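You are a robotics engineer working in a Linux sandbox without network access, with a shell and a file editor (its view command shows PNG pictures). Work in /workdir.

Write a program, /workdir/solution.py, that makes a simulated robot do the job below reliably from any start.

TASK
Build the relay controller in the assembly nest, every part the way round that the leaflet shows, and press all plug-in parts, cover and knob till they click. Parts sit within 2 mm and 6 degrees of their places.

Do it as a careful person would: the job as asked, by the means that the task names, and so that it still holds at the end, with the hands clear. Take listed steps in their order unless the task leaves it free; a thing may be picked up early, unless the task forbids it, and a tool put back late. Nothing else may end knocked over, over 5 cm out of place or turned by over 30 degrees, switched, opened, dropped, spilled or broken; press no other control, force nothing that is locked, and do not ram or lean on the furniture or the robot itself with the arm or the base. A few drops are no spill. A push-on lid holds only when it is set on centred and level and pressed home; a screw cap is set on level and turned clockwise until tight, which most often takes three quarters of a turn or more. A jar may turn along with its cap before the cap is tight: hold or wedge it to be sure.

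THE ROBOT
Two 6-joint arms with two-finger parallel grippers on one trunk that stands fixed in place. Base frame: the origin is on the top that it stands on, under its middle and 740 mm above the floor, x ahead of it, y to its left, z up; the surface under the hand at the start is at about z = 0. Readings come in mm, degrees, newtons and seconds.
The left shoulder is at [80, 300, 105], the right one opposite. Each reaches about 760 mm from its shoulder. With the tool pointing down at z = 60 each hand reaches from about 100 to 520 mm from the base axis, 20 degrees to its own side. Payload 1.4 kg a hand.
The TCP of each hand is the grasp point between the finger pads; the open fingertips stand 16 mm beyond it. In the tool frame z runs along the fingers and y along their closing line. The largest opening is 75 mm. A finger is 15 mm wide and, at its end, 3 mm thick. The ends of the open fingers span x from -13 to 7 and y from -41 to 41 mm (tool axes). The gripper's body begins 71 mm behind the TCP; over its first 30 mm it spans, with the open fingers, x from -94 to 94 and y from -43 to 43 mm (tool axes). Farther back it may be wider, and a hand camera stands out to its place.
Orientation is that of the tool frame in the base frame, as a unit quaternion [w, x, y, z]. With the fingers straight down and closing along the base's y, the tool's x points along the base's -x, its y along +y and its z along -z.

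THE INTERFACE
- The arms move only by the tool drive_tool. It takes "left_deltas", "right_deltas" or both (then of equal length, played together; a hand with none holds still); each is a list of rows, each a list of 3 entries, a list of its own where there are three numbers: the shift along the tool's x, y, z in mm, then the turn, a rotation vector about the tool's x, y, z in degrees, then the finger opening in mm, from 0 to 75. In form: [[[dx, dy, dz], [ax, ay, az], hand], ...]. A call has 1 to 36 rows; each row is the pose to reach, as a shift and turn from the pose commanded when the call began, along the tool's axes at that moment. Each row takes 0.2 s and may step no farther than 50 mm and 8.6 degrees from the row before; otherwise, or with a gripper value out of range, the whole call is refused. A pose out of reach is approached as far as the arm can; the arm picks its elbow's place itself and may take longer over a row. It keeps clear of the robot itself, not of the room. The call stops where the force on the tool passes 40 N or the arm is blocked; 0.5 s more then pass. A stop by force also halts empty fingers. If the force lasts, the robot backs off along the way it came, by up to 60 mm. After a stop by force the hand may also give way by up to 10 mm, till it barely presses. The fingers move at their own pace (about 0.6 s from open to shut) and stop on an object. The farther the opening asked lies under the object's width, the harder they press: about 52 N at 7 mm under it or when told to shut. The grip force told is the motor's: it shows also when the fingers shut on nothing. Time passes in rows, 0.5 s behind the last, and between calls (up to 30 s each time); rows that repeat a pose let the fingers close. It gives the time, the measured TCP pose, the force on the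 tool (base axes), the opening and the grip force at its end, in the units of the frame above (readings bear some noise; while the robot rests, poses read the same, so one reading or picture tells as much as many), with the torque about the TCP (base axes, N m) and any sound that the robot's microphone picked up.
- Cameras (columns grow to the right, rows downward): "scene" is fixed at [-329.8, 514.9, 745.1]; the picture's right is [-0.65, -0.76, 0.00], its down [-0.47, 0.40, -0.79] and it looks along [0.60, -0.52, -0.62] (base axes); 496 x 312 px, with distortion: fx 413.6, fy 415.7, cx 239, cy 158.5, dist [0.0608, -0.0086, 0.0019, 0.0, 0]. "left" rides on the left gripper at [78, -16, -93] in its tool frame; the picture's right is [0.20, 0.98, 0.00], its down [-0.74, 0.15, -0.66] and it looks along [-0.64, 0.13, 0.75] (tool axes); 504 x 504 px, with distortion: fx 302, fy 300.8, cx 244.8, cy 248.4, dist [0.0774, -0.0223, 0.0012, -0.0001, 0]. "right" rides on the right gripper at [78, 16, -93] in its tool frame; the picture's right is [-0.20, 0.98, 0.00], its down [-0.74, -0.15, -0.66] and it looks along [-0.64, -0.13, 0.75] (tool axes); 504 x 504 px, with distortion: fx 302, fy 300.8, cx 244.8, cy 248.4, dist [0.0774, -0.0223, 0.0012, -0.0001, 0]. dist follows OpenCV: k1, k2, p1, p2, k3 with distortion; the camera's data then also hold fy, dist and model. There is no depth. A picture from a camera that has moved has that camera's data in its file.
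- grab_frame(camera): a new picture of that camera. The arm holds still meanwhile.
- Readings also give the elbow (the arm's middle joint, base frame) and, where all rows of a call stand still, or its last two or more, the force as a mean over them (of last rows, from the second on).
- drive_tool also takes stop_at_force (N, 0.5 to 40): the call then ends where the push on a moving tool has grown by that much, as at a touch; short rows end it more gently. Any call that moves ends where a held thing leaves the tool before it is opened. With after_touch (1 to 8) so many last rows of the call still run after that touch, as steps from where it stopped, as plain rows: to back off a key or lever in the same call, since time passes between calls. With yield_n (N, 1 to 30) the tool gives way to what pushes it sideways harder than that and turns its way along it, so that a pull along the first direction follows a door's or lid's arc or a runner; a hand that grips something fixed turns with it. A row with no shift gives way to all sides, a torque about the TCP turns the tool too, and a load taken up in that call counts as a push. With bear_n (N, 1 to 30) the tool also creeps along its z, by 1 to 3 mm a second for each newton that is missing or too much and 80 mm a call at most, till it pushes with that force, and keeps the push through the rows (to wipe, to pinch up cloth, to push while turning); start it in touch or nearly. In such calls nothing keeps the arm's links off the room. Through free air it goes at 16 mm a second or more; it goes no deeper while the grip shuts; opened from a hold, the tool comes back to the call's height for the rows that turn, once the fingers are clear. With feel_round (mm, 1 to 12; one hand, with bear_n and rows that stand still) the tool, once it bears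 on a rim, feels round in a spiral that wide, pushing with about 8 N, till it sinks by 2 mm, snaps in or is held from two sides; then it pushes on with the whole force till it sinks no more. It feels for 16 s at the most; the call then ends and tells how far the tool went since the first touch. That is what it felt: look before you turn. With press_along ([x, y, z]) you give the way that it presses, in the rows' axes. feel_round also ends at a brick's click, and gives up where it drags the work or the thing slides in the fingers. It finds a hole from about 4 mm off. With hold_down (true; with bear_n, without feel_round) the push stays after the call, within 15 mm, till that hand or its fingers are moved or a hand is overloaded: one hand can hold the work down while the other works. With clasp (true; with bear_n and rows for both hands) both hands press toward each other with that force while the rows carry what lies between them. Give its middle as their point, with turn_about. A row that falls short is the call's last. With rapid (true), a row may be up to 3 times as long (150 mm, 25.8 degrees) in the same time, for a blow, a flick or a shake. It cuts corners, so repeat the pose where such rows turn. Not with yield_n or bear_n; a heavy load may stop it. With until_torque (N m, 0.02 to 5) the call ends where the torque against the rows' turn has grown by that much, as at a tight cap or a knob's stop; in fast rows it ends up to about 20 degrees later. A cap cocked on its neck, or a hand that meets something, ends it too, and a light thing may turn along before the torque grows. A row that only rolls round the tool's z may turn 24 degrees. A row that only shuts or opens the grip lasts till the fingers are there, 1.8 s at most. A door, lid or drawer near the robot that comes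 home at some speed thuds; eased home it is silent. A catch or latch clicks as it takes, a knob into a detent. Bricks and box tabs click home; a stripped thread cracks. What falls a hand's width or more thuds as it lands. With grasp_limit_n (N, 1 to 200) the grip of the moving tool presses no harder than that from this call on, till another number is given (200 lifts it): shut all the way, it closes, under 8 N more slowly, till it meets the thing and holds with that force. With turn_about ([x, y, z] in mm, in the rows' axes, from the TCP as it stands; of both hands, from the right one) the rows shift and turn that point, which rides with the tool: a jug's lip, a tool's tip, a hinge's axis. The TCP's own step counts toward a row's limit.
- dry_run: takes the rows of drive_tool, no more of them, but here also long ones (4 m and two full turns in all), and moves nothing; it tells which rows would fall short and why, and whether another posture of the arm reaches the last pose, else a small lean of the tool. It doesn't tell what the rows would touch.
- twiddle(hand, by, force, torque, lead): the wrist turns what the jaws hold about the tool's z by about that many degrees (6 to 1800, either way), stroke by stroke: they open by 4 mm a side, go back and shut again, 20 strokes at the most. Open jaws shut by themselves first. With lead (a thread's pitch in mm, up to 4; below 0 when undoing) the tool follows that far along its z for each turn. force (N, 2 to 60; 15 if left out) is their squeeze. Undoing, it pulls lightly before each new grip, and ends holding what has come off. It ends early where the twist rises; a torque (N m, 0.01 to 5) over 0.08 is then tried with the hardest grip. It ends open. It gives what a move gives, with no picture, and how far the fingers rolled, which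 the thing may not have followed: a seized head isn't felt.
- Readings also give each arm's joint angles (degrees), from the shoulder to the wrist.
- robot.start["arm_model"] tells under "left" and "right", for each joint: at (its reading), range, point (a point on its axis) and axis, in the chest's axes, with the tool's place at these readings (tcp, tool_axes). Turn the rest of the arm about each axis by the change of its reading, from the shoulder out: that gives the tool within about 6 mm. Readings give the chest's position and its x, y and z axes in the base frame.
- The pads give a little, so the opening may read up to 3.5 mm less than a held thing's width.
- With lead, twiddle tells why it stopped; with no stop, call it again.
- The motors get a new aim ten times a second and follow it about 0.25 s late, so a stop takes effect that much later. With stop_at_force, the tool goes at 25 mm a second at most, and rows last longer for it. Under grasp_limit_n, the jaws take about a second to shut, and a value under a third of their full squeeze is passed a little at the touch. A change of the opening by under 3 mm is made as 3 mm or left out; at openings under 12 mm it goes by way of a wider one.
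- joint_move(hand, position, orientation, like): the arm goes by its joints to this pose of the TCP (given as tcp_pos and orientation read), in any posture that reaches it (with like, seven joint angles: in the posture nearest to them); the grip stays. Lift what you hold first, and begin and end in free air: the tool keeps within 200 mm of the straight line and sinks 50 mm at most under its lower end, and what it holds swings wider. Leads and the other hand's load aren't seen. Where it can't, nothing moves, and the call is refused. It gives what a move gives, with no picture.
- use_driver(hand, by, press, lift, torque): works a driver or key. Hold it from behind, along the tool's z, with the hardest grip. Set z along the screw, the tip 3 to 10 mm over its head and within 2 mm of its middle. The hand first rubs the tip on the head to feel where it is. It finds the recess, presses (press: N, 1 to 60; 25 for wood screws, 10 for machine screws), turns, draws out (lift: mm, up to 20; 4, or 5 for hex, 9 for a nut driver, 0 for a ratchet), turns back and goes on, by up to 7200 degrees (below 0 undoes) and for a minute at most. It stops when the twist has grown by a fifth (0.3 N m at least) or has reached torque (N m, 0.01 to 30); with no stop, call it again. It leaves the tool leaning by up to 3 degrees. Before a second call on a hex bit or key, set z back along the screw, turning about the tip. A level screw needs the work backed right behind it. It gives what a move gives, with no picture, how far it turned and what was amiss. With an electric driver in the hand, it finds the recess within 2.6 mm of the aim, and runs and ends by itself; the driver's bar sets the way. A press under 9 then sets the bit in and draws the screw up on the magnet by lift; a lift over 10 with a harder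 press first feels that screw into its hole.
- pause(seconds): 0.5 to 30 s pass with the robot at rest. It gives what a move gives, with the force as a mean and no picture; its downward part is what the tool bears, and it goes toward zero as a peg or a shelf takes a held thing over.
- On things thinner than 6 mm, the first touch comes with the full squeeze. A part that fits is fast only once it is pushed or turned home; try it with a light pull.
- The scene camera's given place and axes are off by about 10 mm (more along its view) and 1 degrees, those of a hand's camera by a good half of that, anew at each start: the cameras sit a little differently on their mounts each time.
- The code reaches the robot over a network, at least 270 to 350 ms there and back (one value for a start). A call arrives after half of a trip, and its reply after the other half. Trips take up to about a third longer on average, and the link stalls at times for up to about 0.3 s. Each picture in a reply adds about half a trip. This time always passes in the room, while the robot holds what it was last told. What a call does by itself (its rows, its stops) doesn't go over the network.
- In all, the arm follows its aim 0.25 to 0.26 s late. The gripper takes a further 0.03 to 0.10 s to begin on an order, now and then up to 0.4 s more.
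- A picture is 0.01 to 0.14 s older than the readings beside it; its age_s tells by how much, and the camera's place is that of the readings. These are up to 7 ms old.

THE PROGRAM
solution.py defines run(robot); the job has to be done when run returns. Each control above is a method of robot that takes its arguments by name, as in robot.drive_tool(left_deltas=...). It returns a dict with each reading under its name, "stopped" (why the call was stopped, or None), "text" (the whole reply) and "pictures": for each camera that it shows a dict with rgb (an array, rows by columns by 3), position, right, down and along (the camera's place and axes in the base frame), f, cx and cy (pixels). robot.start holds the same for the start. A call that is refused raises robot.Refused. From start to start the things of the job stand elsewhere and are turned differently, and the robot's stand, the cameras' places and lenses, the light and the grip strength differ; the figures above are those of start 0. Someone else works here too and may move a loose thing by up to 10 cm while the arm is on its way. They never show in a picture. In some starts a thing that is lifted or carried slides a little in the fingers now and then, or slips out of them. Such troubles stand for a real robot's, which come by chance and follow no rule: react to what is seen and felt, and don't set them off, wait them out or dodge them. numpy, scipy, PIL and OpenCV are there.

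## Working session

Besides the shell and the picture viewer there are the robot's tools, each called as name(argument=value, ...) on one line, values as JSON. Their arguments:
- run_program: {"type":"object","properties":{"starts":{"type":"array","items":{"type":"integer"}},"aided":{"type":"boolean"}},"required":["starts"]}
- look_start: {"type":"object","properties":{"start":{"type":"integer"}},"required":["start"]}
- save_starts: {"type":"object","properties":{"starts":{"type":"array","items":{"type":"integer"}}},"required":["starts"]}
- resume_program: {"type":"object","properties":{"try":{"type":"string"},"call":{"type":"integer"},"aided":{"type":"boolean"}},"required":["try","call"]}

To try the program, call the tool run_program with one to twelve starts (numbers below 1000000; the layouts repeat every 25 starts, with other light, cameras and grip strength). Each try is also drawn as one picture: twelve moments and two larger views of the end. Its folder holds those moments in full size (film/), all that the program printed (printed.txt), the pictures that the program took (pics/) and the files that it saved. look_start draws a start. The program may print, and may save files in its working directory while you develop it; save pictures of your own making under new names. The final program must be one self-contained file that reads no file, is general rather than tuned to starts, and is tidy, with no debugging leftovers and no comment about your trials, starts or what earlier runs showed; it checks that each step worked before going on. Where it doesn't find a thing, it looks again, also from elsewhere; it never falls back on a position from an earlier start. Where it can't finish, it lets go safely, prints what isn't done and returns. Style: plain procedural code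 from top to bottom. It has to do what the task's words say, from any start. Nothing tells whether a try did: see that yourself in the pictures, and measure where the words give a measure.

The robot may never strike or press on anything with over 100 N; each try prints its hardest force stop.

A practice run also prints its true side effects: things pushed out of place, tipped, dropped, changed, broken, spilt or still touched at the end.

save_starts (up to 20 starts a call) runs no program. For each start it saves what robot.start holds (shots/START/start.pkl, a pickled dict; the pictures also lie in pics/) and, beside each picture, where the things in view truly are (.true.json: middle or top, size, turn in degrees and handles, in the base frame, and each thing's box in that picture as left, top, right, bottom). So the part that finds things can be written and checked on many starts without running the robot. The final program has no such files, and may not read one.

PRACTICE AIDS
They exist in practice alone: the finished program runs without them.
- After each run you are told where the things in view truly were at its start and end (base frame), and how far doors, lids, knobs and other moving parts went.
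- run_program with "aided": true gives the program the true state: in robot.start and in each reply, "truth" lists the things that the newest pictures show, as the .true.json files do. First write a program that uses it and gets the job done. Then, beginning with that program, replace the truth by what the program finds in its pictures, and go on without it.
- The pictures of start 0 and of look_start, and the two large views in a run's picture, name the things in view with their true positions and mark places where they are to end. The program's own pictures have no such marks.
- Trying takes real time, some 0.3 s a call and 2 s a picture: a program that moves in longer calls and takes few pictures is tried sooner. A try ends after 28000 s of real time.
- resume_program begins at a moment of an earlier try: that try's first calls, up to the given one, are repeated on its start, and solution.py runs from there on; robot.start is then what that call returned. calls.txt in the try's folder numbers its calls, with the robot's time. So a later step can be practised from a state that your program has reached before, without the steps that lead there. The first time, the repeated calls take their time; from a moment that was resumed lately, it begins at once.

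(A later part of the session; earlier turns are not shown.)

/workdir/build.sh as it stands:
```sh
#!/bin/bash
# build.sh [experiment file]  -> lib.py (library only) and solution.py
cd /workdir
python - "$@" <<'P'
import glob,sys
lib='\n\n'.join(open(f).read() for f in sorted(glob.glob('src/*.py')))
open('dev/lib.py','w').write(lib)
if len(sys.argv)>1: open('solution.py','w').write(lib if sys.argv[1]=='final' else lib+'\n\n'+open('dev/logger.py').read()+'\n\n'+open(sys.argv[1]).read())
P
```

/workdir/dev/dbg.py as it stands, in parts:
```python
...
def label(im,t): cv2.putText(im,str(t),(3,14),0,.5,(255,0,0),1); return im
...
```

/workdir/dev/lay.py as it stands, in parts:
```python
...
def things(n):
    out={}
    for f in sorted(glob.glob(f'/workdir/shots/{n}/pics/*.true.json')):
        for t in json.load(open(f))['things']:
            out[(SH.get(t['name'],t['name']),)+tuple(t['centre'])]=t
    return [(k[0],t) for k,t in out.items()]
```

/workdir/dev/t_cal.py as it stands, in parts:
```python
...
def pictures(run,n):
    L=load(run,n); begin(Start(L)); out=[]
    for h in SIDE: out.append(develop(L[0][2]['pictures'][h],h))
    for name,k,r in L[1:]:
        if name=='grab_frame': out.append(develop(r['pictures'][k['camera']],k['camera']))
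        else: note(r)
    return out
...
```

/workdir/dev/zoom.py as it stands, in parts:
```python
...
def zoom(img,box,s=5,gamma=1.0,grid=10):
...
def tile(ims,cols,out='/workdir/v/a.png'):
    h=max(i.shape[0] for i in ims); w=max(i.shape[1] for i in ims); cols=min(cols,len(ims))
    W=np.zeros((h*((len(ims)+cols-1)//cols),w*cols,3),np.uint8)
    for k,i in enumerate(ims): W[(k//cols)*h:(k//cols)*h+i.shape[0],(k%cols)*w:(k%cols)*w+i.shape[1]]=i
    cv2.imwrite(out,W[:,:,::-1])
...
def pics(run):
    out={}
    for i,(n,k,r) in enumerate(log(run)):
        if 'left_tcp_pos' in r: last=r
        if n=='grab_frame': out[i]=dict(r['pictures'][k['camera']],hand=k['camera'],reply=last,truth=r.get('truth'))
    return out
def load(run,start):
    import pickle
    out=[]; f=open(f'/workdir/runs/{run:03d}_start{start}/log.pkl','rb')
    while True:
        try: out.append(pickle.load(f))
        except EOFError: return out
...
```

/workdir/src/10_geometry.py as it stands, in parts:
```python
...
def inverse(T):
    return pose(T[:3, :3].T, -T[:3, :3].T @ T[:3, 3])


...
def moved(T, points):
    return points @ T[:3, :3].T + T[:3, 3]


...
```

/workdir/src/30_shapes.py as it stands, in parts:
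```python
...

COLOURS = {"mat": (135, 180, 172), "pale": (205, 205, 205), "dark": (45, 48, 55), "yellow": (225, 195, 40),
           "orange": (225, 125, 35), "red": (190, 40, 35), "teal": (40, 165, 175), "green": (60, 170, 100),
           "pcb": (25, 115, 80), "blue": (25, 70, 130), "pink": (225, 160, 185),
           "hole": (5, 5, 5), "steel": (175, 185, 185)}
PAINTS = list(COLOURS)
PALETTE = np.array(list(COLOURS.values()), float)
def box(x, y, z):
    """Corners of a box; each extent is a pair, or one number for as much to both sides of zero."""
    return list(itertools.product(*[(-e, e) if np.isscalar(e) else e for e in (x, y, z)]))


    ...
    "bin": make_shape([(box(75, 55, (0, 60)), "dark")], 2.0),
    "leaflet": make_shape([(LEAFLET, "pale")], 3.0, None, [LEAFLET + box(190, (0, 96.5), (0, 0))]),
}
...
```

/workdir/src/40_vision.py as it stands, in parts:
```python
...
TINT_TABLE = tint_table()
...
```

```bash
cd /workdir && cat src/40_vision.py src/50_calibration.py
```

```text
# ---------------------------------------------------------------- seeing
# A picture is the robot's dict with a few more entries. A scene is a list of (shape, pose).

def project(picture, points):
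    """Pixels of points given in the camera's frame."""
    depth = np.maximum(points[..., 2], 1)
    x, y = points[..., 0] / depth, points[..., 1] / depth
    k1, k2, p1, p2 = picture["dist"][:4]
    r = np.minimum(x * x + y * y, 2.0)
    gain = 1 + k1 * r + k2 * r * r
    return np.stack([picture["f"] * (x * gain + 2 * p1 * x * y + p2 * (r + 2 * x * x)) + picture["cx"],
                     picture["fy"] * (y * gain + p1 * (r + 2 * y * y) + 2 * p2 * x * y) + picture["cy"]], -1)


def rays(picture, pixels):
    """Directions in the camera's frame, with z = 1, of some pixels."""
    lens = np.array([[picture["f"], 0, picture["cx"]], [0, picture["fy"], picture["cy"]], [0, 0, 1]])
    flat = cv2.undistortPoints(np.array(pixels, float).reshape(-1, 1, 2), lens, np.array(picture["dist"], float))[:, 0]
    return np.column_stack([flat, np.ones(len(flat))])


def camera_pose(picture):
    return tool_pose(picture["hand"], picture["joints"]) @ camera_seat(picture["hand"])


def cast(scene, directions):
    """Depth, paint, face normal and scene index of what rays meet; the scene is in the camera's frame."""
    count = len(directions)
    nearness, paint = np.full(count, 1e-6, np.float32), np.zeros(count, int)
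    normal, owner = np.zeros((count, 3)), np.full(count, -1)
    columns = directions.T.astype(np.float32)
    for index, (shape, T) in enumerate(scene):
        normals = shape["planes"][:, :3] @ T[:3, :3].T
        reach = normals @ T[:3, 3] - shape["planes"][:, 3]
        front = reach < 0
        if not front.any():
            continue
        scaled = (normals / reach[:, None]).astype(np.float32)
        entries = scaled[front] @ columns
        solids, firsts = np.unique(shape["solid"][front], return_index=True)
        enter = np.minimum.reduceat(entries, firsts)
        leave = np.maximum.reduceat(scaled[~front] @ columns, np.unique(shape["solid"][~front], return_index=True)[1])
        enter[enter < leave[solids]] = 0
        hit = enter.max(0) > nearness
        solid = solids[enter[:, hit].argmax(0)]
        nearness[hit], owner[hit], paint[hit] = enter[:, hit].max(0), index, shape["paint"][solid]
        normal[hit] = normals[front][np.where(shape["solid"][front][:, None] == solid, entries[:, hit], 9).argmin(0)]
    return 1 / nearness, paint, normal, owner


def overlapping(picture, scene, pixels):
    """Those members of a scene in the camera's frame that may show among some pixels."""
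    low, high = pixels.min(0) - 6, pixels.max(0) + 6
    kept = []
    for shape, T in scene:
        corners = moved(T, shape["corners"])
        outline = project(picture, corners)
        if corners[:, 2].max() > 0 and (corners[:, 2].min() < 10 or (outline.max(0) > low).all() and (outline.min(0) < high).all()):
            kept.append((shape, T))
    return kept


def edge_samples(picture, shape, T, others):
    """Points on those edges of a shape that should show, with the change of colour across each."""
    dots = shape["dots"]
    points, tangents = moved(T, dots[:, :3]), dots[:, 3:6] @ T[:3, :3].T
    pixels = project(picture, points)
    along = project(picture, points + 0.1 * tangents) - pixels
    scale = np.linalg.norm(along, axis=1) * 10
    run = np.cumsum(scale * np.linalg.norm(np.diff(dots[:, :3], axis=0, prepend=0), axis=1).clip(0, 3))
    spaced = np.diff(run // max(2.5, run[-1] / 2500), prepend=-1) > 0
    inside = (points[:, 2] > 20) & (pixels > 4).all(1) & (pixels < np.array(picture["rgb"].shape[1::-1]) - 5).all(1)
    index = np.flatnonzero(inside & spaced & (dots[:, 6] * scale > 0.9))
    if "hidden" in picture:
        index = index[~picture["hidden"][pixels[index, 1].astype(int), pixels[index, 0].astype(int)]]
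    if len(index) < 6:
        return None
    scene = [(shape, T)] + overlapping(picture, others, pixels[index])
    index = index[cast(scene, points[index] / points[index, 2:])[0] > points[index, 2] - 0.25]
    if len(index) < 6:
        return None
    across = unit(along[index])[:, ::-1] * (-1, 1)
    sight, aside = points[index] / points[index, 2:], np.column_stack([across, np.zeros(len(index))]) / picture["f"]
    (depth_a, paint_a, normal_a, owner_a), (depth_b, paint_b, normal_b, owner_b) = (cast(scene, sight + s * aside) for s in (-0.4, 0.4))
    coloured = paint_a != paint_b
    folded = ((normal_a * normal_b).sum(1) < 0.85) | (np.abs(depth_a - depth_b) > 2.5)
    width = np.where(coloured, 1.4, 3.0)[:, None]
    alone = (cast(scene, sight - width * aside)[1] == paint_a) & (cast(scene, sight + width * aside)[1] == paint_b)
    keep = (coloured | folded) & alone & ((owner_a == 0) | (owner_b == 0))
    if keep.sum() < 6:
        return None
    return dict(points=dots[index[keep], :3], pixels=pixels[index[keep]], across=across[keep], coloured=coloured[keep],
                change=unit(PALETTE[paint_b] - PALETTE[paint_a])[keep])


def find_edges(picture, samples, reach):
    """Adds to each sample the offsets and strengths of the best edges within reach pixels across it."""
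    offsets = np.arange(-reach - 1, reach + 1.01, 0.5)
    line = samples["pixels"][:, None] + samples["across"][:, None] * offsets[:, None]
    along = samples["across"][:, None, ::-1] * (1, -1)
    profile = sum(cv2.remap(picture["colour"], (line + k * along).astype(np.float32), None, cv2.INTER_CUBIC,
                            borderMode=cv2.BORDER_REPLICATE) for k in (-1, 0, 1)) / 3
    slope = (profile[:, 3:] + profile[:, 2:-1] - profile[:, 1:-2] - profile[:, :-3]) / 2
    offsets = (offsets[3:] + offsets[:-3]) / 2
    score = np.where(samples["coloured"][:, None], (slope * samples["change"][:, None]).sum(2), np.linalg.norm(slope, axis=2))
    middle = score[:, 1:-1]
    peaks = np.where((middle > score[:, :-2]) & (middle >= score[:, 2:]) & (middle > 2), middle, 0)
    best, row = np.argsort(-peaks, 1)[:, :4], np.arange(len(peaks))[:, None]
    a, b, c = score[row, best], score[row, best + 1], score[row, best + 2]
    samples["offsets"] = offsets[best + 1] + 0.5 * np.clip(0.5 * (a - c) / np.minimum(a - 2 * b + c, -1e-6), -0.5, 0.5)
    strength = peaks[row, best]
    samples["strength"] = strength / (strength.max(1, keepdims=True) + 1e-6) * strength / (strength + 8)


def match_edges(samples, expected, width):
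    """For each sample, the offset of the edge that it most likely belongs to, and how sure that is."""
    weights = samples["strength"] * np.exp(-0.5 * ((samples["offsets"] - expected[:, None]) / width) ** 2)
    total = weights.sum(1)
    return (weights * samples["offsets"]).sum(1) / (total + 1e-12), total / (total + 0.1)


def edge_equations(samples, slopes, step, width):
    target, weight = match_edges(samples, slopes @ step, width)
    weight = weight * np.where(samples["coloured"], 1, 0.5) / (4 * max(width, 0.6) ** 2)
    return slopes.T @ (slopes * weight[:, None]), slopes.T @ (weight * target)


def fit(views, shape, T, spread, widths=(4, 2, 1.2, 0.8), frame=None):
    """Draws a shape onto the edges in some views, each a (picture, camera pose, scene of other things).

    spread tells how far T may be off, in mm and degrees along the axes of frame.
    Gives the pose, the share of the edges that were found, and what each view tells, for calibrate().
    """
    frame = pose(None, moved(T, shape["middle"])) if frame is None else frame
    local = inverse(frame) @ T
    stiffness = np.diag(1 / variances(spread))
    state = np.zeros(6)
    for width in widths:
        terms = []
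        for picture, camera, others in views:
            back = inverse(camera)
            carrier = back @ frame @ twist(state)
            samples = edge_samples(picture, shape, carrier @ local, [(s, back @ P) for s, P in others])
            if samples is not None:
                find_edges(picture, samples, int(2.5 * width + 1))
                points = moved(local, samples["points"])
                seen = moved(carrier, points)
                pull = np.column_stack([samples["across"], -(samples["across"] * seen[:, :2]).sum(1) / seen[:, 2]])
                pull = pull * picture["f"] / seen[:, 2:] @ carrier[:3, :3]
                terms.append((picture, carrier, samples, np.hstack([pull, np.cross(points, pull)])))
        if not terms:
            return T, 0.0, []
        step = np.zeros(6)
        for narrow in np.linspace(width, 0.55 * width, 6):
            equations = [edge_equations(samples, slopes, step, narrow) for _, _, samples, slopes in terms]
            step = np.linalg.solve(stiffness + sum(m for m, _ in equations), sum(v for _, v in equations) - stiffness @ state)
        state = untwist(twist(state) @ twist(step))
    sightings = []
    for (picture, carrier, samples, slopes), (matrix, vector) in zip(terms, equations):
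        found = match_edges(samples, slopes @ step, 0.6)[1][samples["coloured"]]
        sightings.append(dict(hand=picture["hand"], joints=picture["joints"], seen=carrier, local=local, matrix=matrix,
                              vector=vector, found=found.sum(), sought=len(found) + 3))
    return frame @ twist(state) @ local, sum(s["found"] for s in sightings) / sum(s["sought"] for s in sightings), sightings


# Colours are judged by the logarithms of red and blue over green, and of the brightness.
# Each row gives a paint, and the mean and the spread of these three along three tilted axes.
TINTS = None


def tint_features(colours):
    logs = np.log(np.asarray(colours, np.float32) + 20)
    return np.stack([logs[..., 0] - logs[..., 1], logs[..., 2] - logs[..., 1], logs.max(-1) - np.log(200)], -1)


def tint_table():
    """For 64 levels of red, green and blue: the odds, from 0 to 255, of each paint."""
    levels = np.arange(64) * 5 + 2.5
    features = tint_features(np.stack(np.meshgrid(levels, levels, levels, indexing="ij"), -1)).reshape(-1, 3)
    odds = np.zeros((len(features), len(PAINTS)), np.float32)
    sd = dict(mat=(.07, .03, .25), pale=(.05, .05, .2), dark=(.12, .12, .35))
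    for k, paint in enumerate(PAINTS[:11]):
        spread = np.array(sd.get(paint, (.22, .14, .25)) if paint != "pink" else (.08, .06, .2))
        odds[:, k] = np.exp(-0.5 * (((features - tint_features(COLOURS[paint])) / spread) ** 2).sum(1)) / spread.prod()
    odds /= odds.sum(1, keepdims=True) + 0.01
    return (odds * 255).astype(np.uint8)


TINT_TABLE = tint_table()


def develop(picture, hand):
    """Adds the joint angles at a picture, its colours balanced on the mat, and the odds of each paint."""
    flange = pose(nearest_rotation(np.column_stack([picture[key] for key in ("right", "down", "along")])), picture["position"])
    colour = picture["rgb"].astype(np.float32)
    red, green, blue = colour[::4, ::4].reshape(-1, 3).T
    mat = (red > 0.62 * green) & (red < 0.86 * green) & (blue > 0.87 * green) & (blue < 1.06 * green) & (green > 80)
    if mat.mean() > 0.04:
        NOW["balance"][hand] = PALETTE[0] / np.median([red[mat], green[mat], blue[mat]], 1)
    colour *= NOW["balance"][hand].astype(np.float32)
    levels = np.minimum(cv2.GaussianBlur(colour, (3, 3), 0.6) // 5, 63).astype(int)
    return dict(picture, hand=hand, joints=unchain(hand, flange @ inverse(MOUNT[hand]), slack=1), gap=NOW["gap"][hand],
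                colour=colour, odds=TINT_TABLE[levels @ (4096, 64, 1)])


def outline_mask(picture, clouds, grow=0):
    """The pixels covered by some convex clouds of points in the camera's frame."""
    mask = np.zeros(picture["rgb"].shape[:2], np.uint8)
    for points in clouds:
        front, behind = points[points[:, 2] > 15], points[points[:, 2] <= 15]
        if len(front):
            part = (front[:, None, 2:] - 15) / (front[:, None, 2:] - behind[:, 2:])
            front = np.vstack([front, (front[:, None] + (behind - front[:, None]) * part).reshape(-1, 3)])
            cv2.fillConvexPoly(mask, cv2.convexHull(project(picture, front).clip(-3e4, 3e4).round().astype(np.int32)), 1)
    return cv2.dilate(mask, np.ones((2 * grow + 1, 2 * grow + 1), np.uint8)) > 0


def own_gripper(picture, grow):
    solids = [points for points, _ in finger_solids(picture["gap"])] + [box((-94, 7), 26 + picture["gap"] / 2, (-66, -60)), box((-70, 2), 43, (-120, -66))]
    back = inverse(camera_seat(picture["hand"]))
    return outline_mask(picture, [moved(back, np.array(points)) for points in solids], grow)


def add_patches(shape, count=90):
    """Points on a shape's faces with their paints, and points that lie just outside its outline."""
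    chance = np.random.default_rng(0)
    found = []
    for direction in unit(np.array(box(1, 1.1, 1.2) + [(0.1, 0, 1), (1, 0.1, 0), (-1, 0.1, 0)])):
        eye = pose(Rotation.align_vectors([-direction], [(0, 0, 1)])[0].as_matrix(), shape["middle"] + 20 * shape["radius"] * direction)
        aims = moved(inverse(eye), chance.uniform(shape["corners"][0], shape["corners"][-1], (300, 3)))
        depth, paint, normal, owner = cast([(shape, inverse(eye))], aims / aims[:, 2:])
        rows = np.column_stack([moved(eye, aims / aims[:, 2:] * depth[:, None]), normal @ eye[:3, :3].T, paint])
        found.append(rows[(owner == 0) & (paint != PAINTS.index("steel")) & (rows[:, 5] > -0.5)])
    found = np.vstack(found)
    found[found[:, 6] == PAINTS.index("hole"), 6] = PAINTS.index("dark")
    weight = np.bincount(found[:, 6].astype(int))[found[:, 6].astype(int)] ** -0.5
    shape["patches"] = found[chance.choice(len(found), count, replace=False, p=weight / weight.sum())]
    gap, halo = 1.5 + 0.04 * shape["radius"], []
    for axis, a, b in itertools.product(range(3), (-1, 1), (-1, 1)):
        first, second = np.eye(3)[(axis + 1) % 3] * a, np.eye(3)[(axis + 2) % 3] * b
        number = int(1.5 + 7 * shape["half"][axis] / shape["radius"])
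        for along in (np.arange(number) + 0.5) / number * 2 - 1:
            halo.append([*(shape["middle"] + (first + second) * (shape["half"] + gap) + np.eye(3)[axis] * along * shape["half"]), *first, *second])
    shape["halo"] = np.array(halo)


def likeness(pictures, shape, poses):
    """From -1 to 1: how well the colours in some pictures agree with a shape at each of several poses."""
    patches, halo = shape["patches"], shape["halo"]
    points = np.vstack([patches[:, :3], halo[:, :3]]).T.astype(np.float32)
    paints, inner = patches[:, 6].astype(int), len(patches)
    main = np.bincount(paints).argmax()
    sums, counts = np.zeros((2, len(poses))), np.zeros((2, len(poses)))
    for picture in pictures:
        local = (inverse(camera_pose(picture)) @ poses).astype(np.float32)
        middle = local[:, :3, :3] @ shape["middle"] + local[:, :3, 3]
        near = np.flatnonzero((np.abs(middle[:, :2]).max(1) < 0.85 * middle[:, 2] + shape["radius"]) & (middle[:, 2] > 20))
        R = local[near, :3, :3]
        seen = (R @ points).transpose(0, 2, 1) + local[near, None, :3, 3]
        pixels = (project(picture, seen) + 0.5).astype(np.int32)
        column, row = pixels[..., 0].clip(0, 503), pixels[..., 1].clip(0, 503)
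        shown = (column == pixels[..., 0]) & (row == pixels[..., 1]) & (seen[..., 2] > 15) & ~picture["hidden"][row, column]
        eye = unit(-(middle[near, None] @ R)[:, 0])
        facing = np.clip(eye @ patches[:, 3:6].T * 2.5 - 0.25, 0, 1)
        edge = (eye @ halo[:, 3:6].T) * (eye @ halo[:, 6:].T) < 0
        odds = picture["odds"]
        inside = odds[row[:, :inner], column[:, :inner], paints] / 127.5 - 1
        outside = (odds[row[:, inner:], column[:, inner:], 0] - odds[row[:, inner:], column[:, inner:], main].astype(float)) / 255
        for k, (value, weight, known) in enumerate([(inside, facing, shown[:, :inner]), (outside, edge, shown[:, inner:])]):
            weight = weight * known / (weight.sum(1, keepdims=True) + 1e-6)
            sums[k, near] += (value * weight).sum(1)
            counts[k, near] += weight.sum(1)
    return np.array([0.6, 0.4]) @ (sums / np.maximum(counts + 0.1, 1))


def hunt(pictures, kind, near=None, slack=(0, 0), tries=3000, keep=30):
    """Likely poses of a thing that rests on the mat, the best first, with their likeness.

    near is a (place, radius) to search in; slack lets the height and the tilt differ, in mm and degrees.
    """
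    shape, chance = SHAPES[kind], NOW["chance"]
    paint = PAINTS.index(TELLTALE[kind])
    rests = np.array(RESTS[kind])[chance.integers(len(RESTS[kind]), size=tries)]
    marks = shape["patches"][shape["patches"][:, 6] == paint][:, :3]
    marks = (rests[:, :3, :3] @ marks[chance.integers(len(marks), size=tries), :, None])[..., 0] + rests[:, :3, 3]
    sights = [np.zeros((0, 7))]
    for picture in pictures:
        _, blobs, stats, _ = cv2.connectedComponentsWithStats(((picture["odds"][..., paint] > 140) & ~picture["hidden"]).astype(np.uint8))
        rows, columns = np.nonzero(blobs)
        area = stats[blobs[rows, columns], cv2.CC_STAT_AREA]
        pick = chance.permutation(np.flatnonzero(area > 5))[:20000]
        if len(pick):
            camera = camera_pose(picture)
            directions = rays(picture, np.column_stack([columns[pick], rows[pick]])) @ camera[:3, :3].T
            sights.append(np.column_stack([np.tile(camera[:3, 3], (len(pick), 1)), directions, area[pick] ** -0.6 * len(area) / len(pick)]))
    sights = np.vstack(sights)
    ground = sights[:, :2] + sights[:, 3:5] * (marks[:, 2].mean() - sights[:, 2:3]) / np.minimum(sights[:, 5:6], -1e-3)
    centre, radius = near or ((350, 0), 900)
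    sights = sights[np.linalg.norm(ground - centre[:2], axis=1) < radius + shape["radius"]]
    if not len(sights):
        return []
    sights = sights[chance.choice(len(sights), tries, p=sights[:, 6] / sights[:, 6].sum())]
    spots = sights[:, :3] + sights[:, 3:6] * (marks[:, 2:] - sights[:, 2:3]) / sights[:, 5:6]
    middles = rests[:, :3, :3] @ shape["middle"] + rests[:, :3, 3]
    states = np.zeros((tries, 6))
    states[:, 5] = chance.uniform(-np.pi, np.pi, tries)
    states[:, :2] = (spots + Rotation.from_rotvec(states[:, 3:]).apply(middles - marks))[:, :2]

    def rate(states, rests):
        poses = np.tile(np.eye(4), (len(states), 1, 1))
        poses[:, :3, :3] = Rotation.from_euler("xyz", states[:, 3:]).as_matrix() @ rests[:, :3, :3]
        poses[:, :3, 3] = states[:, :3] - poses[:, :3, :3] @ shape["middle"]
        poses[:, 2, 3] += rests[:, 2, :3] @ shape["middle"] + rests[:, 2, 3]
        strain = (states[:, 2] / (slack[0] + 1e-6)) ** 2 + (np.degrees(states[:, 3:5]) ** 2).sum(1) / (slack[1] + 1e-6) ** 2
        return poses, likeness(pictures, shape, poses) - 0.02 * strain - (np.linalg.norm(states[:, :2] - centre[:2], axis=1) > radius)

    best = np.argsort(-rate(states, rests)[1])[:keep]
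    states, rests = states[best], rests[best]
    stride = 2.5 + 0.04 * shape["radius"]
    scale = np.array([stride, stride, slack[0] / 2, *np.radians([slack[1] / 2] * 2), 1.2 * stride / shape["radius"]])
    for size in (1.5, 1, 0.7, 0.5, 0.3):
        tried = states[:, None] + chance.normal(size=(len(states), 20, 6)) * scale * size * (np.arange(20) > 0)[:, None]
        poses, scores = rate(tried.reshape(-1, 6), np.repeat(rests, 20, 0))
        best = scores.reshape(-1, 20).argmax(1) + 20 * np.arange(len(states))
        states, poses, scores = tried.reshape(-1, 6)[best], poses[best], scores[best]
    likely = []
    for k in np.argsort(-scores):
        if all(mm > 0.3 * shape["radius"] or degrees > 25 for mm, degrees in (apart(poses[k], T) for T, _ in likely)):
            likely.append((poses[k], scores[k]))
    return likely


TELLTALE = {"nest": "dark", "base": "dark", "board": "blue", "cover": "blue", "yellow relay": "yellow", "teal relay": "teal",
            "fuse": "red", "orange plug": "orange", "green plug": "green", "display": "pcb", "knob": "pale", "tray": "pink",
            "bin": "dark", "leaflet": "pale"}
TOPPLERS = ("yellow relay", "teal relay", "fuse", "orange plug", "green plug")
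RESTS = {kind: [raised(pitched(a), shape["half"][0]) for a in (-90, 90)] if kind in TOPPLERS else [np.eye(4)]
         for kind, shape in SHAPES.items()}
for each in SHAPES.values():
    add_patches(each)
# ---------------------------------------------------------------- calibration
# The readings are off by degrees, so the arms' errors are learnt from every sighting of a thing at rest.

def first_guess_stiffness():
    own = np.concatenate([variances([2, 2, 2, 0.3, 0.3, 0.3]), np.radians([1.2, 2, 2, 2.5, 2, 1.5]) ** 2, (0.4 * SAG + 1e-5) ** 2,
                          variances([6, 6, 6, 0.45, 0.45, 0.45])])
    shared = np.diag(np.concatenate([variances([0, 0, 10, 1.2, 1.2, 0]), np.zeros(18)]))
    return np.linalg.inv(np.diag(np.tile(own, 2)) + np.kron(np.ones((2, 2)), shared))


def resting_error(thing):
    """How far a thing's middle lies above its height at rest, and how it is tilted."""
    rest, T, middle = thing["rest"], thing["pose"], SHAPES[thing["kind"]]["middle"]
    up = T[:3, :3] @ rest[2, :3]
    return np.array([0, 0, moved(T, middle)[2] - moved(rest, middle)[2], -up[1], up[0], 0])


def calibrate(rounds=3):
    """Adjusts the arms' errors and the poses of the sighted things to all sightings so far."""
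    sightings = NOW["sightings"]
    things = list({id(s["thing"]): s["thing"] for s in sightings if s["thing"]}.values())
    column = {id(thing): 48 + 6 * k for k, thing in enumerate(things)}
    guess = np.tile(np.concatenate([np.zeros(12), SAG, np.zeros(6)]), 2)
    for left in range(rounds - 1, -1, -1):
        matrix, vector = np.zeros((48 + 6 * len(things),) * 2), np.zeros(48 + 6 * len(things))
        matrix[:48, :48] = first_guess_stiffness()
        vector[:48] = matrix[:48, :48] @ (guess - np.concatenate([NOW["learnt"][hand] for hand in SIDE]))
        for thing in things:
            at = column[id(thing)] + np.arange(6)
            firmness = 1 / variances([300, 300, 0.3, 0.15, 0.15, 300] if thing["flat"] else [300, 300, 8, 20, 20, 300])
            matrix[at, at] += firmness
            vector[at] -= firmness * resting_error(thing)
        for sighting in sightings:
            hand, thing, seen = sighting["hand"], sighting["thing"], sighting["seen"]
            frames = true_chain(hand, sighting["joints"])
            camera = frames[-1] @ camera_seat(hand)
            anchor = (thing["pose"] if thing else frames[-1]) @ inverse(sighting["local"])
            error = untwist(inverse(camera @ seen) @ anchor)
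            into, from_camera = adjoint(inverse(anchor)), adjoint(inverse(seen))
            slopes = np.zeros((6, 30))
            slopes[:, SEAT] = -from_camera
            noise = np.diag(variances([0.15] * 6))
            at = (0 if hand == "left" else 24) + np.arange(24)
            if thing:
                axes = joint_axes(hand, frames)
                slopes[:, STAND] = -into
                slopes[:, OFFSETS] = -into @ np.hstack([np.cross(frames[:6, :3, 3], axes), axes]).T
                slopes[:, GIVE] = slopes[:, OFFSETS] * gravity_torques(hand, sighting["joints"])
                slopes[:, 24:] = into @ adjoint(pose(None, moved(thing["pose"], SHAPES[thing["kind"]]["middle"])))
                at = np.concatenate([at, column[id(thing)] + np.arange(6)])
                sight = np.concatenate([seen[:3, :3].T @ seen[:3, 3], np.zeros(3)]) * 0.5 / SHAPES[thing["kind"]]["radius"] ** 1.1
                noise += from_camera @ np.diag(variances([0.5, 0.5, 0.5, 0.1, 0.1, 0.1])) @ from_camera.T + np.outer(sight, sight)
            soften = np.linalg.inv(np.eye(6) + sighting["matrix"] @ noise)
            firm, pull = soften @ sighting["matrix"], soften @ (sighting["vector"] - sighting["matrix"] @ error)
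            sighting["misfit"] = pull @ np.linalg.solve(firm + 1e-6 * np.eye(6), pull)
            weight = 1 / (1 + sighting["misfit"] / (25 * 3 ** left))
            slopes = slopes[:, :len(at)]
            matrix[np.ix_(at, at)] += weight * slopes.T @ firm @ slopes
            vector[at] += weight * slopes.T @ pull
        step = np.linalg.solve(matrix, vector)
        for k, hand in enumerate(SIDE):
            NOW["learnt"][hand] = NOW["learnt"][hand] + step[24 * k:24 * k + 24]
        for thing in things:
            middle = pose(None, moved(thing["pose"], SHAPES[thing["kind"]]["middle"]))
            thing["pose"] = middle @ twist(step[column[id(thing)]:][:6]) @ inverse(middle) @ thing["pose"]


def calibrate_seat(picture):
    """Learns where the camera sits from the outline of the open fingers; tells whether they were found."""
    seat = camera_seat(picture["hand"])
    view = [({key: value for key, value in picture.items() if key != "hidden"}, np.eye(4), [])]
    best = (None, 0, [])
    for attempt in range(16):
        start = shift(*NOW["chance"].normal(0, 5 * (attempt > 0), 3)) @ inverse(seat)
        result = fit(view, finger_shape(picture["gap"]), start, [10, 10, 10, 0.5, 0.5, 0.5], (12, 8, 5, 3, 1.5, 0.8), np.eye(4))
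        best = max(best, result, key=lambda r: r[1])
        if best[1] > 0.78 and attempt > 1:
            break
    if best[1] > 0.6:
        NOW["sightings"].append(dict(best[2][0], thing=None))
        calibrate(5)
    return best[1]
```

```bash
cd /workdir && cat dev/dbg.py dev/t_cal.py dev/zoom.py dev/lay.py dev/logger.py exp/survey.py; ls runs runs/011* | head -60; ls runs/011_start0 runs/011_start0/pics
```

```text
from lib import *
import lib,pickle,time,sys
from zoom import zoom,tile,load,frames
np.set_printoptions(precision=2,suppress=True,linewidth=200)
def overlay(pic,scene,cam=None,box=None,s=400,gamma=.8,ks=None,pad=10):
    cam=camera_pose(pic) if cam is None else cam; sc=[(m,inverse(cam)@T) for m,T in scene]
    SS=[edge_samples(pic,*sc[k],sc[:k]+sc[k+1:]) for k in (ks or range(len(sc)))]; SS=[S for S in SS if S is not None]
    if box is None:
        if SS: p=np.vstack([S['pixels'] for S in SS]); box=np.r_[p.min(0)-pad,p.max(0)+pad].astype(int)
        else: box=np.array([0,0,504,504])
    box=np.array(box)
    if s>50: s=s/max(box[2]-box[0],box[3]-box[1])
    im=zoom(pic['rgb'],[int(b) for b in box],s,gamma,grid=0)
    for S in SS:
        for p,h in zip((S['pixels']-box[:2]+.5)*s-.5,S['coloured']): cv2.circle(im,(int(p[0]*16),int(p[1]*16)),12,(255,0,255) if h else (0,255,255),-1,cv2.LINE_AA,4)
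    return im
def label(im,t): cv2.putText(im,str(t),(3,14),0,.5,(255,0,0),1); return im
class Start:
    def __init__(s,L): s.start=L[0][2]
from dbg import *
from lay import things as truth
def pictures(run,n):
    L=load(run,n); begin(Start(L)); out=[]
    for h in SIDE: out.append(develop(L[0][2]['pictures'][h],h))
    for name,k,r in L[1:]:
        if name=='grab_frame': out.append(develop(r['pictures'][k['camera']],k['camera']))
        else: note(r)
    return out
def boot(n,verbose=False):
    P=pictures(11,n); t=time.time()
    qs=[calibrate_seat(p) for p in P[:4]]; t1=time.time()-t
    for p in P: p['hidden']=own_gripper(p,3)
    found={}
    for i,p in enumerate(P[2:]):
        for kind in ('nest','tray','base','board','cover'):
            for T,sc in hunt([p],kind,slack=(15,3),tries=1500,keep=15)[:2]:
                if sc<.25: break
                T2,q,S=fit([(p,camera_pose(p),[])],SHAPES[kind],T,[10,10,15,3,3,4],(5,3,2,1.2,.8))
                if verbose: print(i,kind,round(sc,2),round(q,2),T2[:3,3],S and S[0]['sought'])
                if q>.75: found.setdefault(kind,[]).append((S[0]['found'],T2,S[0])); break
    for kind,F in found.items():
        F.sort(key=lambda f:-f[0]); th=dict(kind=kind,pose=F[0][1],rest=np.eye(4),flat=True); NOW['things'][kind]=th
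        NOW['sightings']+=[dict(s,thing=th) for _,T,s in F if apart(T,F[0][1])[0]<70 and (apart(T,F[0][1])[1]<15)]
    calibrate(8)
    print(n,'seat',np.round(qs,2),'t %.1f %.1f'%(t1,time.time()-t),' '.join(f"{s['hand'][0]}{s['thing']['kind'][:3] if s['thing'] else ''}:{s['misfit']:.0f}" for s in NOW['sightings']))
    tr=dict(truth(n)); print('   ',[(k,(th['pose'][:2,3]-tr[k]['centre'][:2]).round().tolist()) for k,th in NOW['things'].items() if k in tr])
    return P
if __name__=='__main__':
    boot(int(sys.argv[1]),True)
import sys,cv2,numpy as np
def zoom(img,box,s=5,gamma=1.0,grid=10):
    x0,y0,x1,y1=box
    M=np.array([[1/s,0,x0-0.5+0.5/s],[0,1/s,y0-0.5+0.5/s]])
    im=cv2.warpAffine(img,M,(int((x1-x0)*s),int((y1-y0)*s)),flags=cv2.INTER_CUBIC|cv2.WARP_INVERSE_MAP)
    im=(255*(im/255.0)**gamma).astype(np.uint8)
    if grid:
        for x in range(-(-x0//grid)*grid,x1,grid):
            X=int((x-x0+0.5)*s); cv2.line(im,(X,0),(X,6),(255,0,255),1)
            if x%(2*grid)==0: cv2.putText(im,str(x),(X-12,18),0,0.4,(255,0,255),1)
        for y in range(-(-y0//grid)*grid,y1,grid):
            Y=int((y-y0+0.5)*s); cv2.line(im,(0,Y),(6,Y),(255,0,255),1)
            if y%(2*grid)==0: cv2.putText(im,str(y),(8,Y+4),0,0.4,(255,0,255),1)
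    return im
def tile(ims,cols,out='/workdir/v/a.png'):
    h=max(i.shape[0] for i in ims); w=max(i.shape[1] for i in ims); cols=min(cols,len(ims))
    W=np.zeros((h*((len(ims)+cols-1)//cols),w*cols,3),np.uint8)
    for k,i in enumerate(ims): W[(k//cols)*h:(k//cols)*h+i.shape[0],(k%cols)*w:(k%cols)*w+i.shape[1]]=i
    cv2.imwrite(out,W[:,:,::-1])
def log(run):
    import pickle,glob
    return pickle.load(open(glob.glob(f'/workdir/runs/{run:03d}_*/log.pkl')[0],'rb'))
def pics(run):
    out={}
    for i,(n,k,r) in enumerate(log(run)):
        if 'left_tcp_pos' in r: last=r
        if n=='grab_frame': out[i]=dict(r['pictures'][k['camera']],hand=k['camera'],reply=last,truth=r.get('truth'))
    return out
def load(run,start):
    import pickle
    out=[]; f=open(f'/workdir/runs/{run:03d}_start{start}/log.pkl','rb')
    while True:
        try: out.append(pickle.load(f))
        except EOFError: return out
def frames(run,start):
    return [dict(r['pictures'][k['camera']],hand=k['camera'],call=i) for i,(n,k,r) in enumerate(load(run,start)) if n=='grab_frame']
import json,glob,numpy as np
SH={'dark grey housing base':'base','blue main board':'board','yellow plug-in relay':'yellow','teal plug-in relay':'teal','red fuse carrier':'fuse','green terminal plug':'green','orange terminal plug':'orange','small display board':'display','pale grey housing cover':'cover','black knob':'knob','foam kit tray':'tray','controller leaflet':'leaflet','finished goods bin':'bin'}
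def things(n):
    out={}
    for f in sorted(glob.glob(f'/workdir/shots/{n}/pics/*.true.json')):
        for t in json.load(open(f))['things']:
            out[(SH.get(t['name'],t['name']),)+tuple(t['centre'])]=t
    return [(k[0],t) for k,t in out.items()]
# ---- development logging
import pickle as _pk, time as _tm
class Logged:
    def __init__(s,r): s.r=r; s.start=r.start; s.Refused=r.Refused; s.n=0; s.f=open('log.pkl','wb'); _pk.dump(('start',{},r.start),s.f); s.t0=_tm.time()
    def __getattr__(s,name):
        def f(**k):
            try: r=getattr(s.r,name)(**k)
            except s.Refused as e:
                _pk.dump((name,k,str(e)),s.f); s.f.flush(); print('REFUSED',name,e); raise
            s.n+=1; _pk.dump((name,k,r),s.f); s.f.flush(); return r
        return f
SURVEY=[[0,-25,115,80,90,0],[-15,-25,120,75,120,-110],[-35,-35,110,80,75,60],[-5,-30,115,80,45,90],[-10,-10,80,80,55,110],[-60,-10,85,80,40,110],[-65,-20,105,80,65,110]]
def run(robot):
    robot=Logged(robot); begin(robot)
    for h in SIDE: restate(h)
    for k,q in enumerate(SURVEY):
        s=send({h:in_between(h,[NOW['command'][h],np.radians(q)]) for h in SIDE},opening=35 if k==0 else 0)
        if s: print(k,s)
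        for h in SIDE: robot.grab_frame(camera=h)
    print('real',round(_tm.time()-robot.t0),'robot',NOW['reply']['t'],_tm.strftime('%H:%M:%S'))
runs:
002_start1
004_start0
005_start0
006_start0
007_start25
008_start25
009_start25
010_start25
010_start31
011_start0
011_start1
011_start10
011_start12
011_start16
011_start2
011_start21
011_start3
011_start4
011_start5
011_start8
011_start9

runs/011_start0:
calls.txt
film
film.png
log.pkl
pics
printed.txt
solution.py

runs/011_start1:
calls.txt
film
film.png
log.pkl
pics
printed.txt
solution.py

runs/011_start10:
calls.txt
film
film.png
log.pkl
pics
printed.txt
solution.py

runs/011_start12:
calls.txt
film
film.png
log.pkl
pics
printed.txt
solution.py

runs/011_start16:
runs/011_start0:
calls.txt
film
film.png
log.pkl
pics
printed.txt
solution.py

runs/011_start0/pics:
000_left.json
000_left.png
000_right.json
000_right.png
000_scene.json
000_scene.png
004_left.json
004_left.png
005_right.json
005_right.png
008_left.json
008_left.png
009_right.json
009_right.png
012_left.json
012_left.png
013_right.json
013_right.png
015_left.json
015_left.png
016_right.json
016_right.png
019_left.json
019_left.png
020_right.json
020_right.png
022_left.json
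022_left.png
023_right.json
023_right.png
026_left.json
026_left.png
027_right.json
027_right.png
```

View /workdir/start0/pics/000_scene.png

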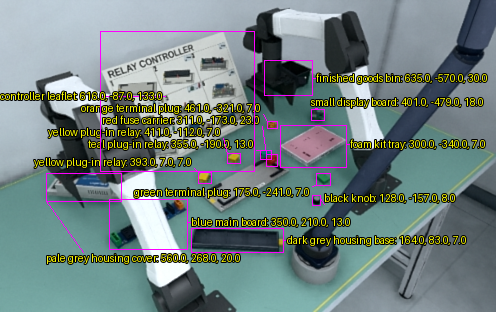

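```bash
cd /workdir && python - <<'P'
import re
s=open('src/40_vision.py').read()
a=s.index('# Colours are judged by the logarithms'); b=s.index('TINT_TABLE = tint_table()')
s=s[:a]+'''# Ranges of hue (degrees), saturation and brightness of each paint, once the colours are balanced on the mat.
TINTS = {"mat": (152, 190, 0.115, 0.4, 65, 235), "pale": (-99, 399, -1, 0.13, 95, 999), "dark": (-99, 399, -1, 2, -99, 92),
         "yellow": (39, 62, 0.3, 2, 70, 999), "orange": (11, 38, 0.35, 2, 50, 999), "red": (-14, 10, 0.4, 2, 50, 999),
         "teal": (175, 192, 0.41, 2, 55, 999), "green": (115, 155, 0.37, 2, 40, 999), "pcb": (154, 174, 0.38, 2, 40, 220),
         "blue": (196, 226, 0.36, 2, 52, 999), "pink": (-45, -6, 0.1, 0.4, 110, 999)}


def tint_table():
    """For 64 levels of red, green and blue: the odds, from 0 to 255, of each paint."""
    levels = np.arange(64, dtype=np.float32) * 5 + 2.5
    hue, saturation, value = cv2.cvtColor(np.array(np.meshgrid(levels, levels, levels, indexing="ij")).reshape(3, 1, -1).T.copy(),
                                          cv2.COLOR_RGB2HSV)[:, 0].T
    odds = np.ones((len(hue), len(PAINTS)))
    for paint, ranges in TINTS.items():
        for k, (level, soft) in enumerate([((hue + 60) % 360 - 60, 6), (saturation, 0.07), (value, 40)]):
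            odds[:, PAINTS.index(paint)] *= np.clip(np.minimum(level - ranges[2 * k], ranges[2 * k + 1] - level) / soft + 0.5, 0, 1)
    odds[:, PAINTS.index("dark")] *= 1 - 0.7 * odds[:, 3:9].max(1)
    return (odds * 255).astype(np.uint8)


'''+s[b:]
open('src/40_vision.py','w').write(s)
s=open('src/30_shapes.py').read()
s=s.replace('"yellow": (225, 195, 40)','"yellow": (230, 198, 55)').replace('"orange": (225, 125, 35), "red": (190, 40, 35), "teal": (40, 165, 175), "green": (60, 170, 100)','"orange": (205, 120, 42), "red": (200, 55, 50), "teal": (45, 164, 170), "green": (65, 170, 104)').replace('"pcb": (25, 115, 80)','"pcb": (40, 105, 85)').replace('"pink": (225, 160, 185)','"pink": (240, 178, 196)').replace('box(190, (0, 96.5), (0, 0))','box(210, (0, 96.5), (0, 0))')
open('src/30_shapes.py','w').write(s)
P
./build.sh && cd dev && python - <<'P'
from dbg import *
C=np.load('colours.npy'); o=TINT_TABLE[np.minimum(C[:,:3]//5,63).astype(int).clip(0)@(4096,64,1)]/255
print(' '*8,PAINTS[:11])
for k in range(11): print('%-8s'%PAINTS[k],o[C[:,3]==k].mean(0)[:11],(C[:,3]==k).sum())
import t_cal
ims=[]
for n in (0,3,9):
    P=t_cal.pictures(11,n)
    for i in (4,7):
        p=P[i]; ims.append(p['rgb']); o=p['odds'][...,:11]; ims.append(np.where(o.max(2,keepdims=True)>100,PALETTE[o.argmax(2)],(255,0,255)).astype(np.uint8))
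tile([cv2.resize(i,(400,400),interpolation=cv2.INTER_AREA) for i in ims],4)
P
```

```text
         ['mat', 'pale', 'dark', 'yellow', 'orange', 'red', 'teal', 'green', 'pcb', 'blue', 'pink']
mat      [0.95 0.02 0.02 0.   0.   0.   0.   0.   0.01 0.   0.  ] 113825
pale     [0.07 0.91 0.02 0.   0.   0.   0.   0.   0.   0.   0.01] 36637
dark     [0.02 0.1  0.8  0.   0.   0.   0.01 0.   0.03 0.02 0.  ] 55407
yellow   [0.03 0.01 0.01 0.94 0.   0.   0.   0.   0.   0.   0.  ] 21245
orange   [0.   0.   0.03 0.   0.97 0.   0.   0.   0.   0.   0.  ] 15226
red      [0.   0.   0.01 0.   0.   0.99 0.   0.   0.   0.   0.  ] 6867
teal     [0.01 0.   0.04 0.   0.   0.   0.97 0.   0.   0.   0.  ] 3357
green    [0.   0.   0.15 0.   0.   0.   0.   0.87 0.09 0.   0.  ] 12641
pcb      [0.12 0.03 0.12 0.   0.   0.   0.   0.03 0.8  0.   0.  ] 6543
blue     [0.01 0.02 0.29 0.   0.   0.   0.   0.   0.   0.81 0.  ] 17275
pink     [0.   0.02 0.01 0.   0.   0.   0.   0.   0.   0.   0.97] 8955
```

View /workdir/v/a.png

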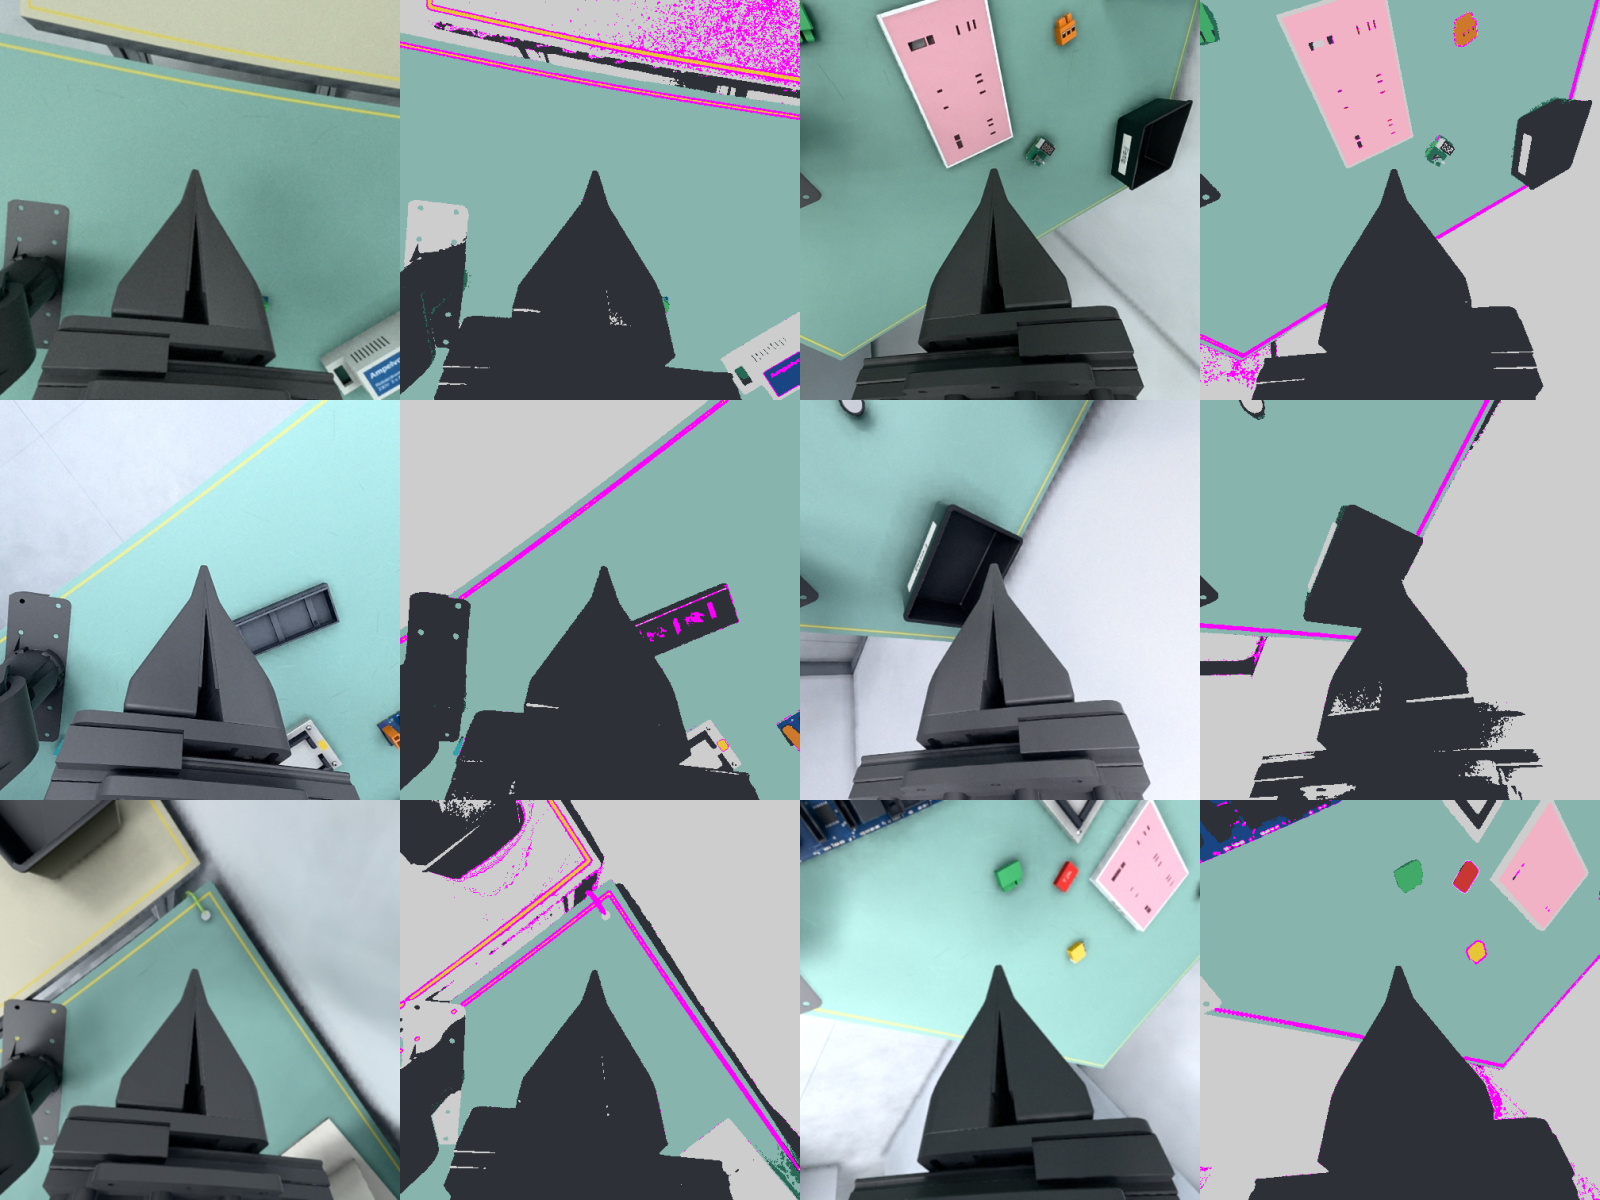

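```bash
cd /workdir/dev && python - <<'P'
from dbg import *
from lay import things
S=pickle.load(open('st11.pkl','rb'))
print(type(S), list(S)[:3], type(S[0]), [k for k in S[0]] if isinstance(S[0],dict) else len(S[0]))
for n in sorted(S):
    st=S[n]; th=st['things'] if isinstance(st,dict) else st[1]
    N=th['nest']['pose']; out=[]
    yaw=np.degrees(np.arctan2(N[1,0],N[0,0]))
    for k,t in things(n):
        if k in('leaflet','bin','tray'): out.append((k,moved(inverse(N),np.array(t['centre'],float))[:2].round().tolist(),round((t.get('turn_deg',t.get('turn',0))-yaw)%180)))
    print(n,N[:2,3].round(),round(yaw),out)
print(things(0)[0])
P
```

```text
<class 'dict'> [0, 1, 2] <class 'bytes'> 22043Traceback (most recent call last):
  File "<stdin>", line 7, in <module>
TypeError: 'int' object is not subscriptable
```

```bash
cd /workdir/dev && python - <<'P'
from dbg import *
from lay import things
S=pickle.load(open('st11.pkl','rb'))
print(things(0)[0])
for n in sorted(S):
    st=pickle.loads(S[n]); th=st['things'] if isinstance(st,dict) else [x for x in st if isinstance(x,dict) and 'nest' in x][0]
    N=th['nest']['pose']; out=[]
    yaw=np.degrees(np.arctan2(N[1,0],N[0,0]))
    for k,t in things(n):
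        if k in('leaflet','bin','tray'): out.append((k,moved(inverse(N),np.array(t['centre'],float))[:2].round().tolist(),round((t.get('turn_deg',t.get('turn',0))-yaw)%180)))
    print(n,N[:2,3].round(),round(yaw),sorted(out))
P
```

```text
('base', {'name': 'dark grey housing base', 'centre': [164.0, 83.0, 7.0], 'size': [213.0, 56.0, 14.0], 'yaw': 46.0, 'tilt': 0, 'foot_top_z': [0.0, 14.0], 'box': [191, 228, 283, 252]})
0 [295. -66.] -90 [('bin', [506.0, 337.0], 90), ('leaflet', [23.0, 321.0], 90), ('tray', [274.0, 3.0], 90)]
1 [297. 138.] -89 [('bin', [516.0, 325.0], 89), ('leaflet', [-4.0, 321.0], 89), ('tray', [277.0, -4.0], 89)]
2 [370. 160.] -135 [('bin', [496.0, 335.0], 135), ('leaflet', [-9.0, 300.0], 135), ('tray', [264.0, 0.0], 135)]
3 [366. 161.] -135 [('bin', [494.0, 338.0], 135), ('leaflet', [5.0, 272.0], 135), ('tray', [263.0, 4.0], 135)]
4 [373. 156.] -136 [('bin', [488.0, 340.0], 136), ('leaflet', [-11.0, 290.0], 136), ('tray', [263.0, 1.0], 136)]
5 [306. 229.] -90 [('bin', [497.0, 333.0], 90), ('leaflet', [59.0, 309.0], 90), ('tray', [269.0, -4.0], 90)]
8 [366. 161.] -135 [('bin', [496.0, 336.0], 135), ('leaflet', [20.0, 295.0], 135), ('tray', [263.0, 3.0], 135)]
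9 [ 387. -198.] 134 [('leaflet', [56.0, -313.0], 46), ('tray', [-276.0, -23.0], 46)]
10 [372. 165.] -134 [('bin', [503.0, 334.0], 134), ('leaflet', [-24.0, 312.0], 134), ('tray', [270.0, 1.0], 134)]
12 [297. 230.] -90 [('bin', [501.0, 336.0], 90), ('leaflet', [-1.0, 288.0], 90), ('tray', [270.0, 2.0], 90)]
16 [379. 158.] -135 [('bin', [499.0, 330.0], 135), ('leaflet', [7.0, 292.0], 135), ('tray', [270.0, -6.0], 135)]
21 [377. 158.] -135 [('bin', [498.0, 332.0], 135), ('leaflet', [-4.0, 297.0], 135), ('tray', [268.0, -4.0], 135)]
```

```bash
cd /workdir/dev && python - <<'P'
from dbg import *
import zoom
P=zoom.pics(7); ims=[]
for i,p in P.items():
    if i>110: break
    hsv=cv2.cvtColor(p['rgb'],cv2.COLOR_RGB2HSV)
    m=((hsv[...,1]>130)&(hsv[...,2]>90)).astype(np.uint8)
    n,l,st,c=cv2.connectedComponentsWithStats(m)
    ks=[k for k in range(1,n) if st[k,4]>150]
    if not ks: continue
    k=min(ks,key=lambda k:np.hypot(c[k,0]-250,c[k,1]-150))
    x,y=c[k].astype(int); ims.append(label(zoom.zoom(p['rgb'],(x-45,y-45,x+45,y+45),2.4,grid=0),i))
tile(ims[:21],7)
P
```

```text
(no output)
```

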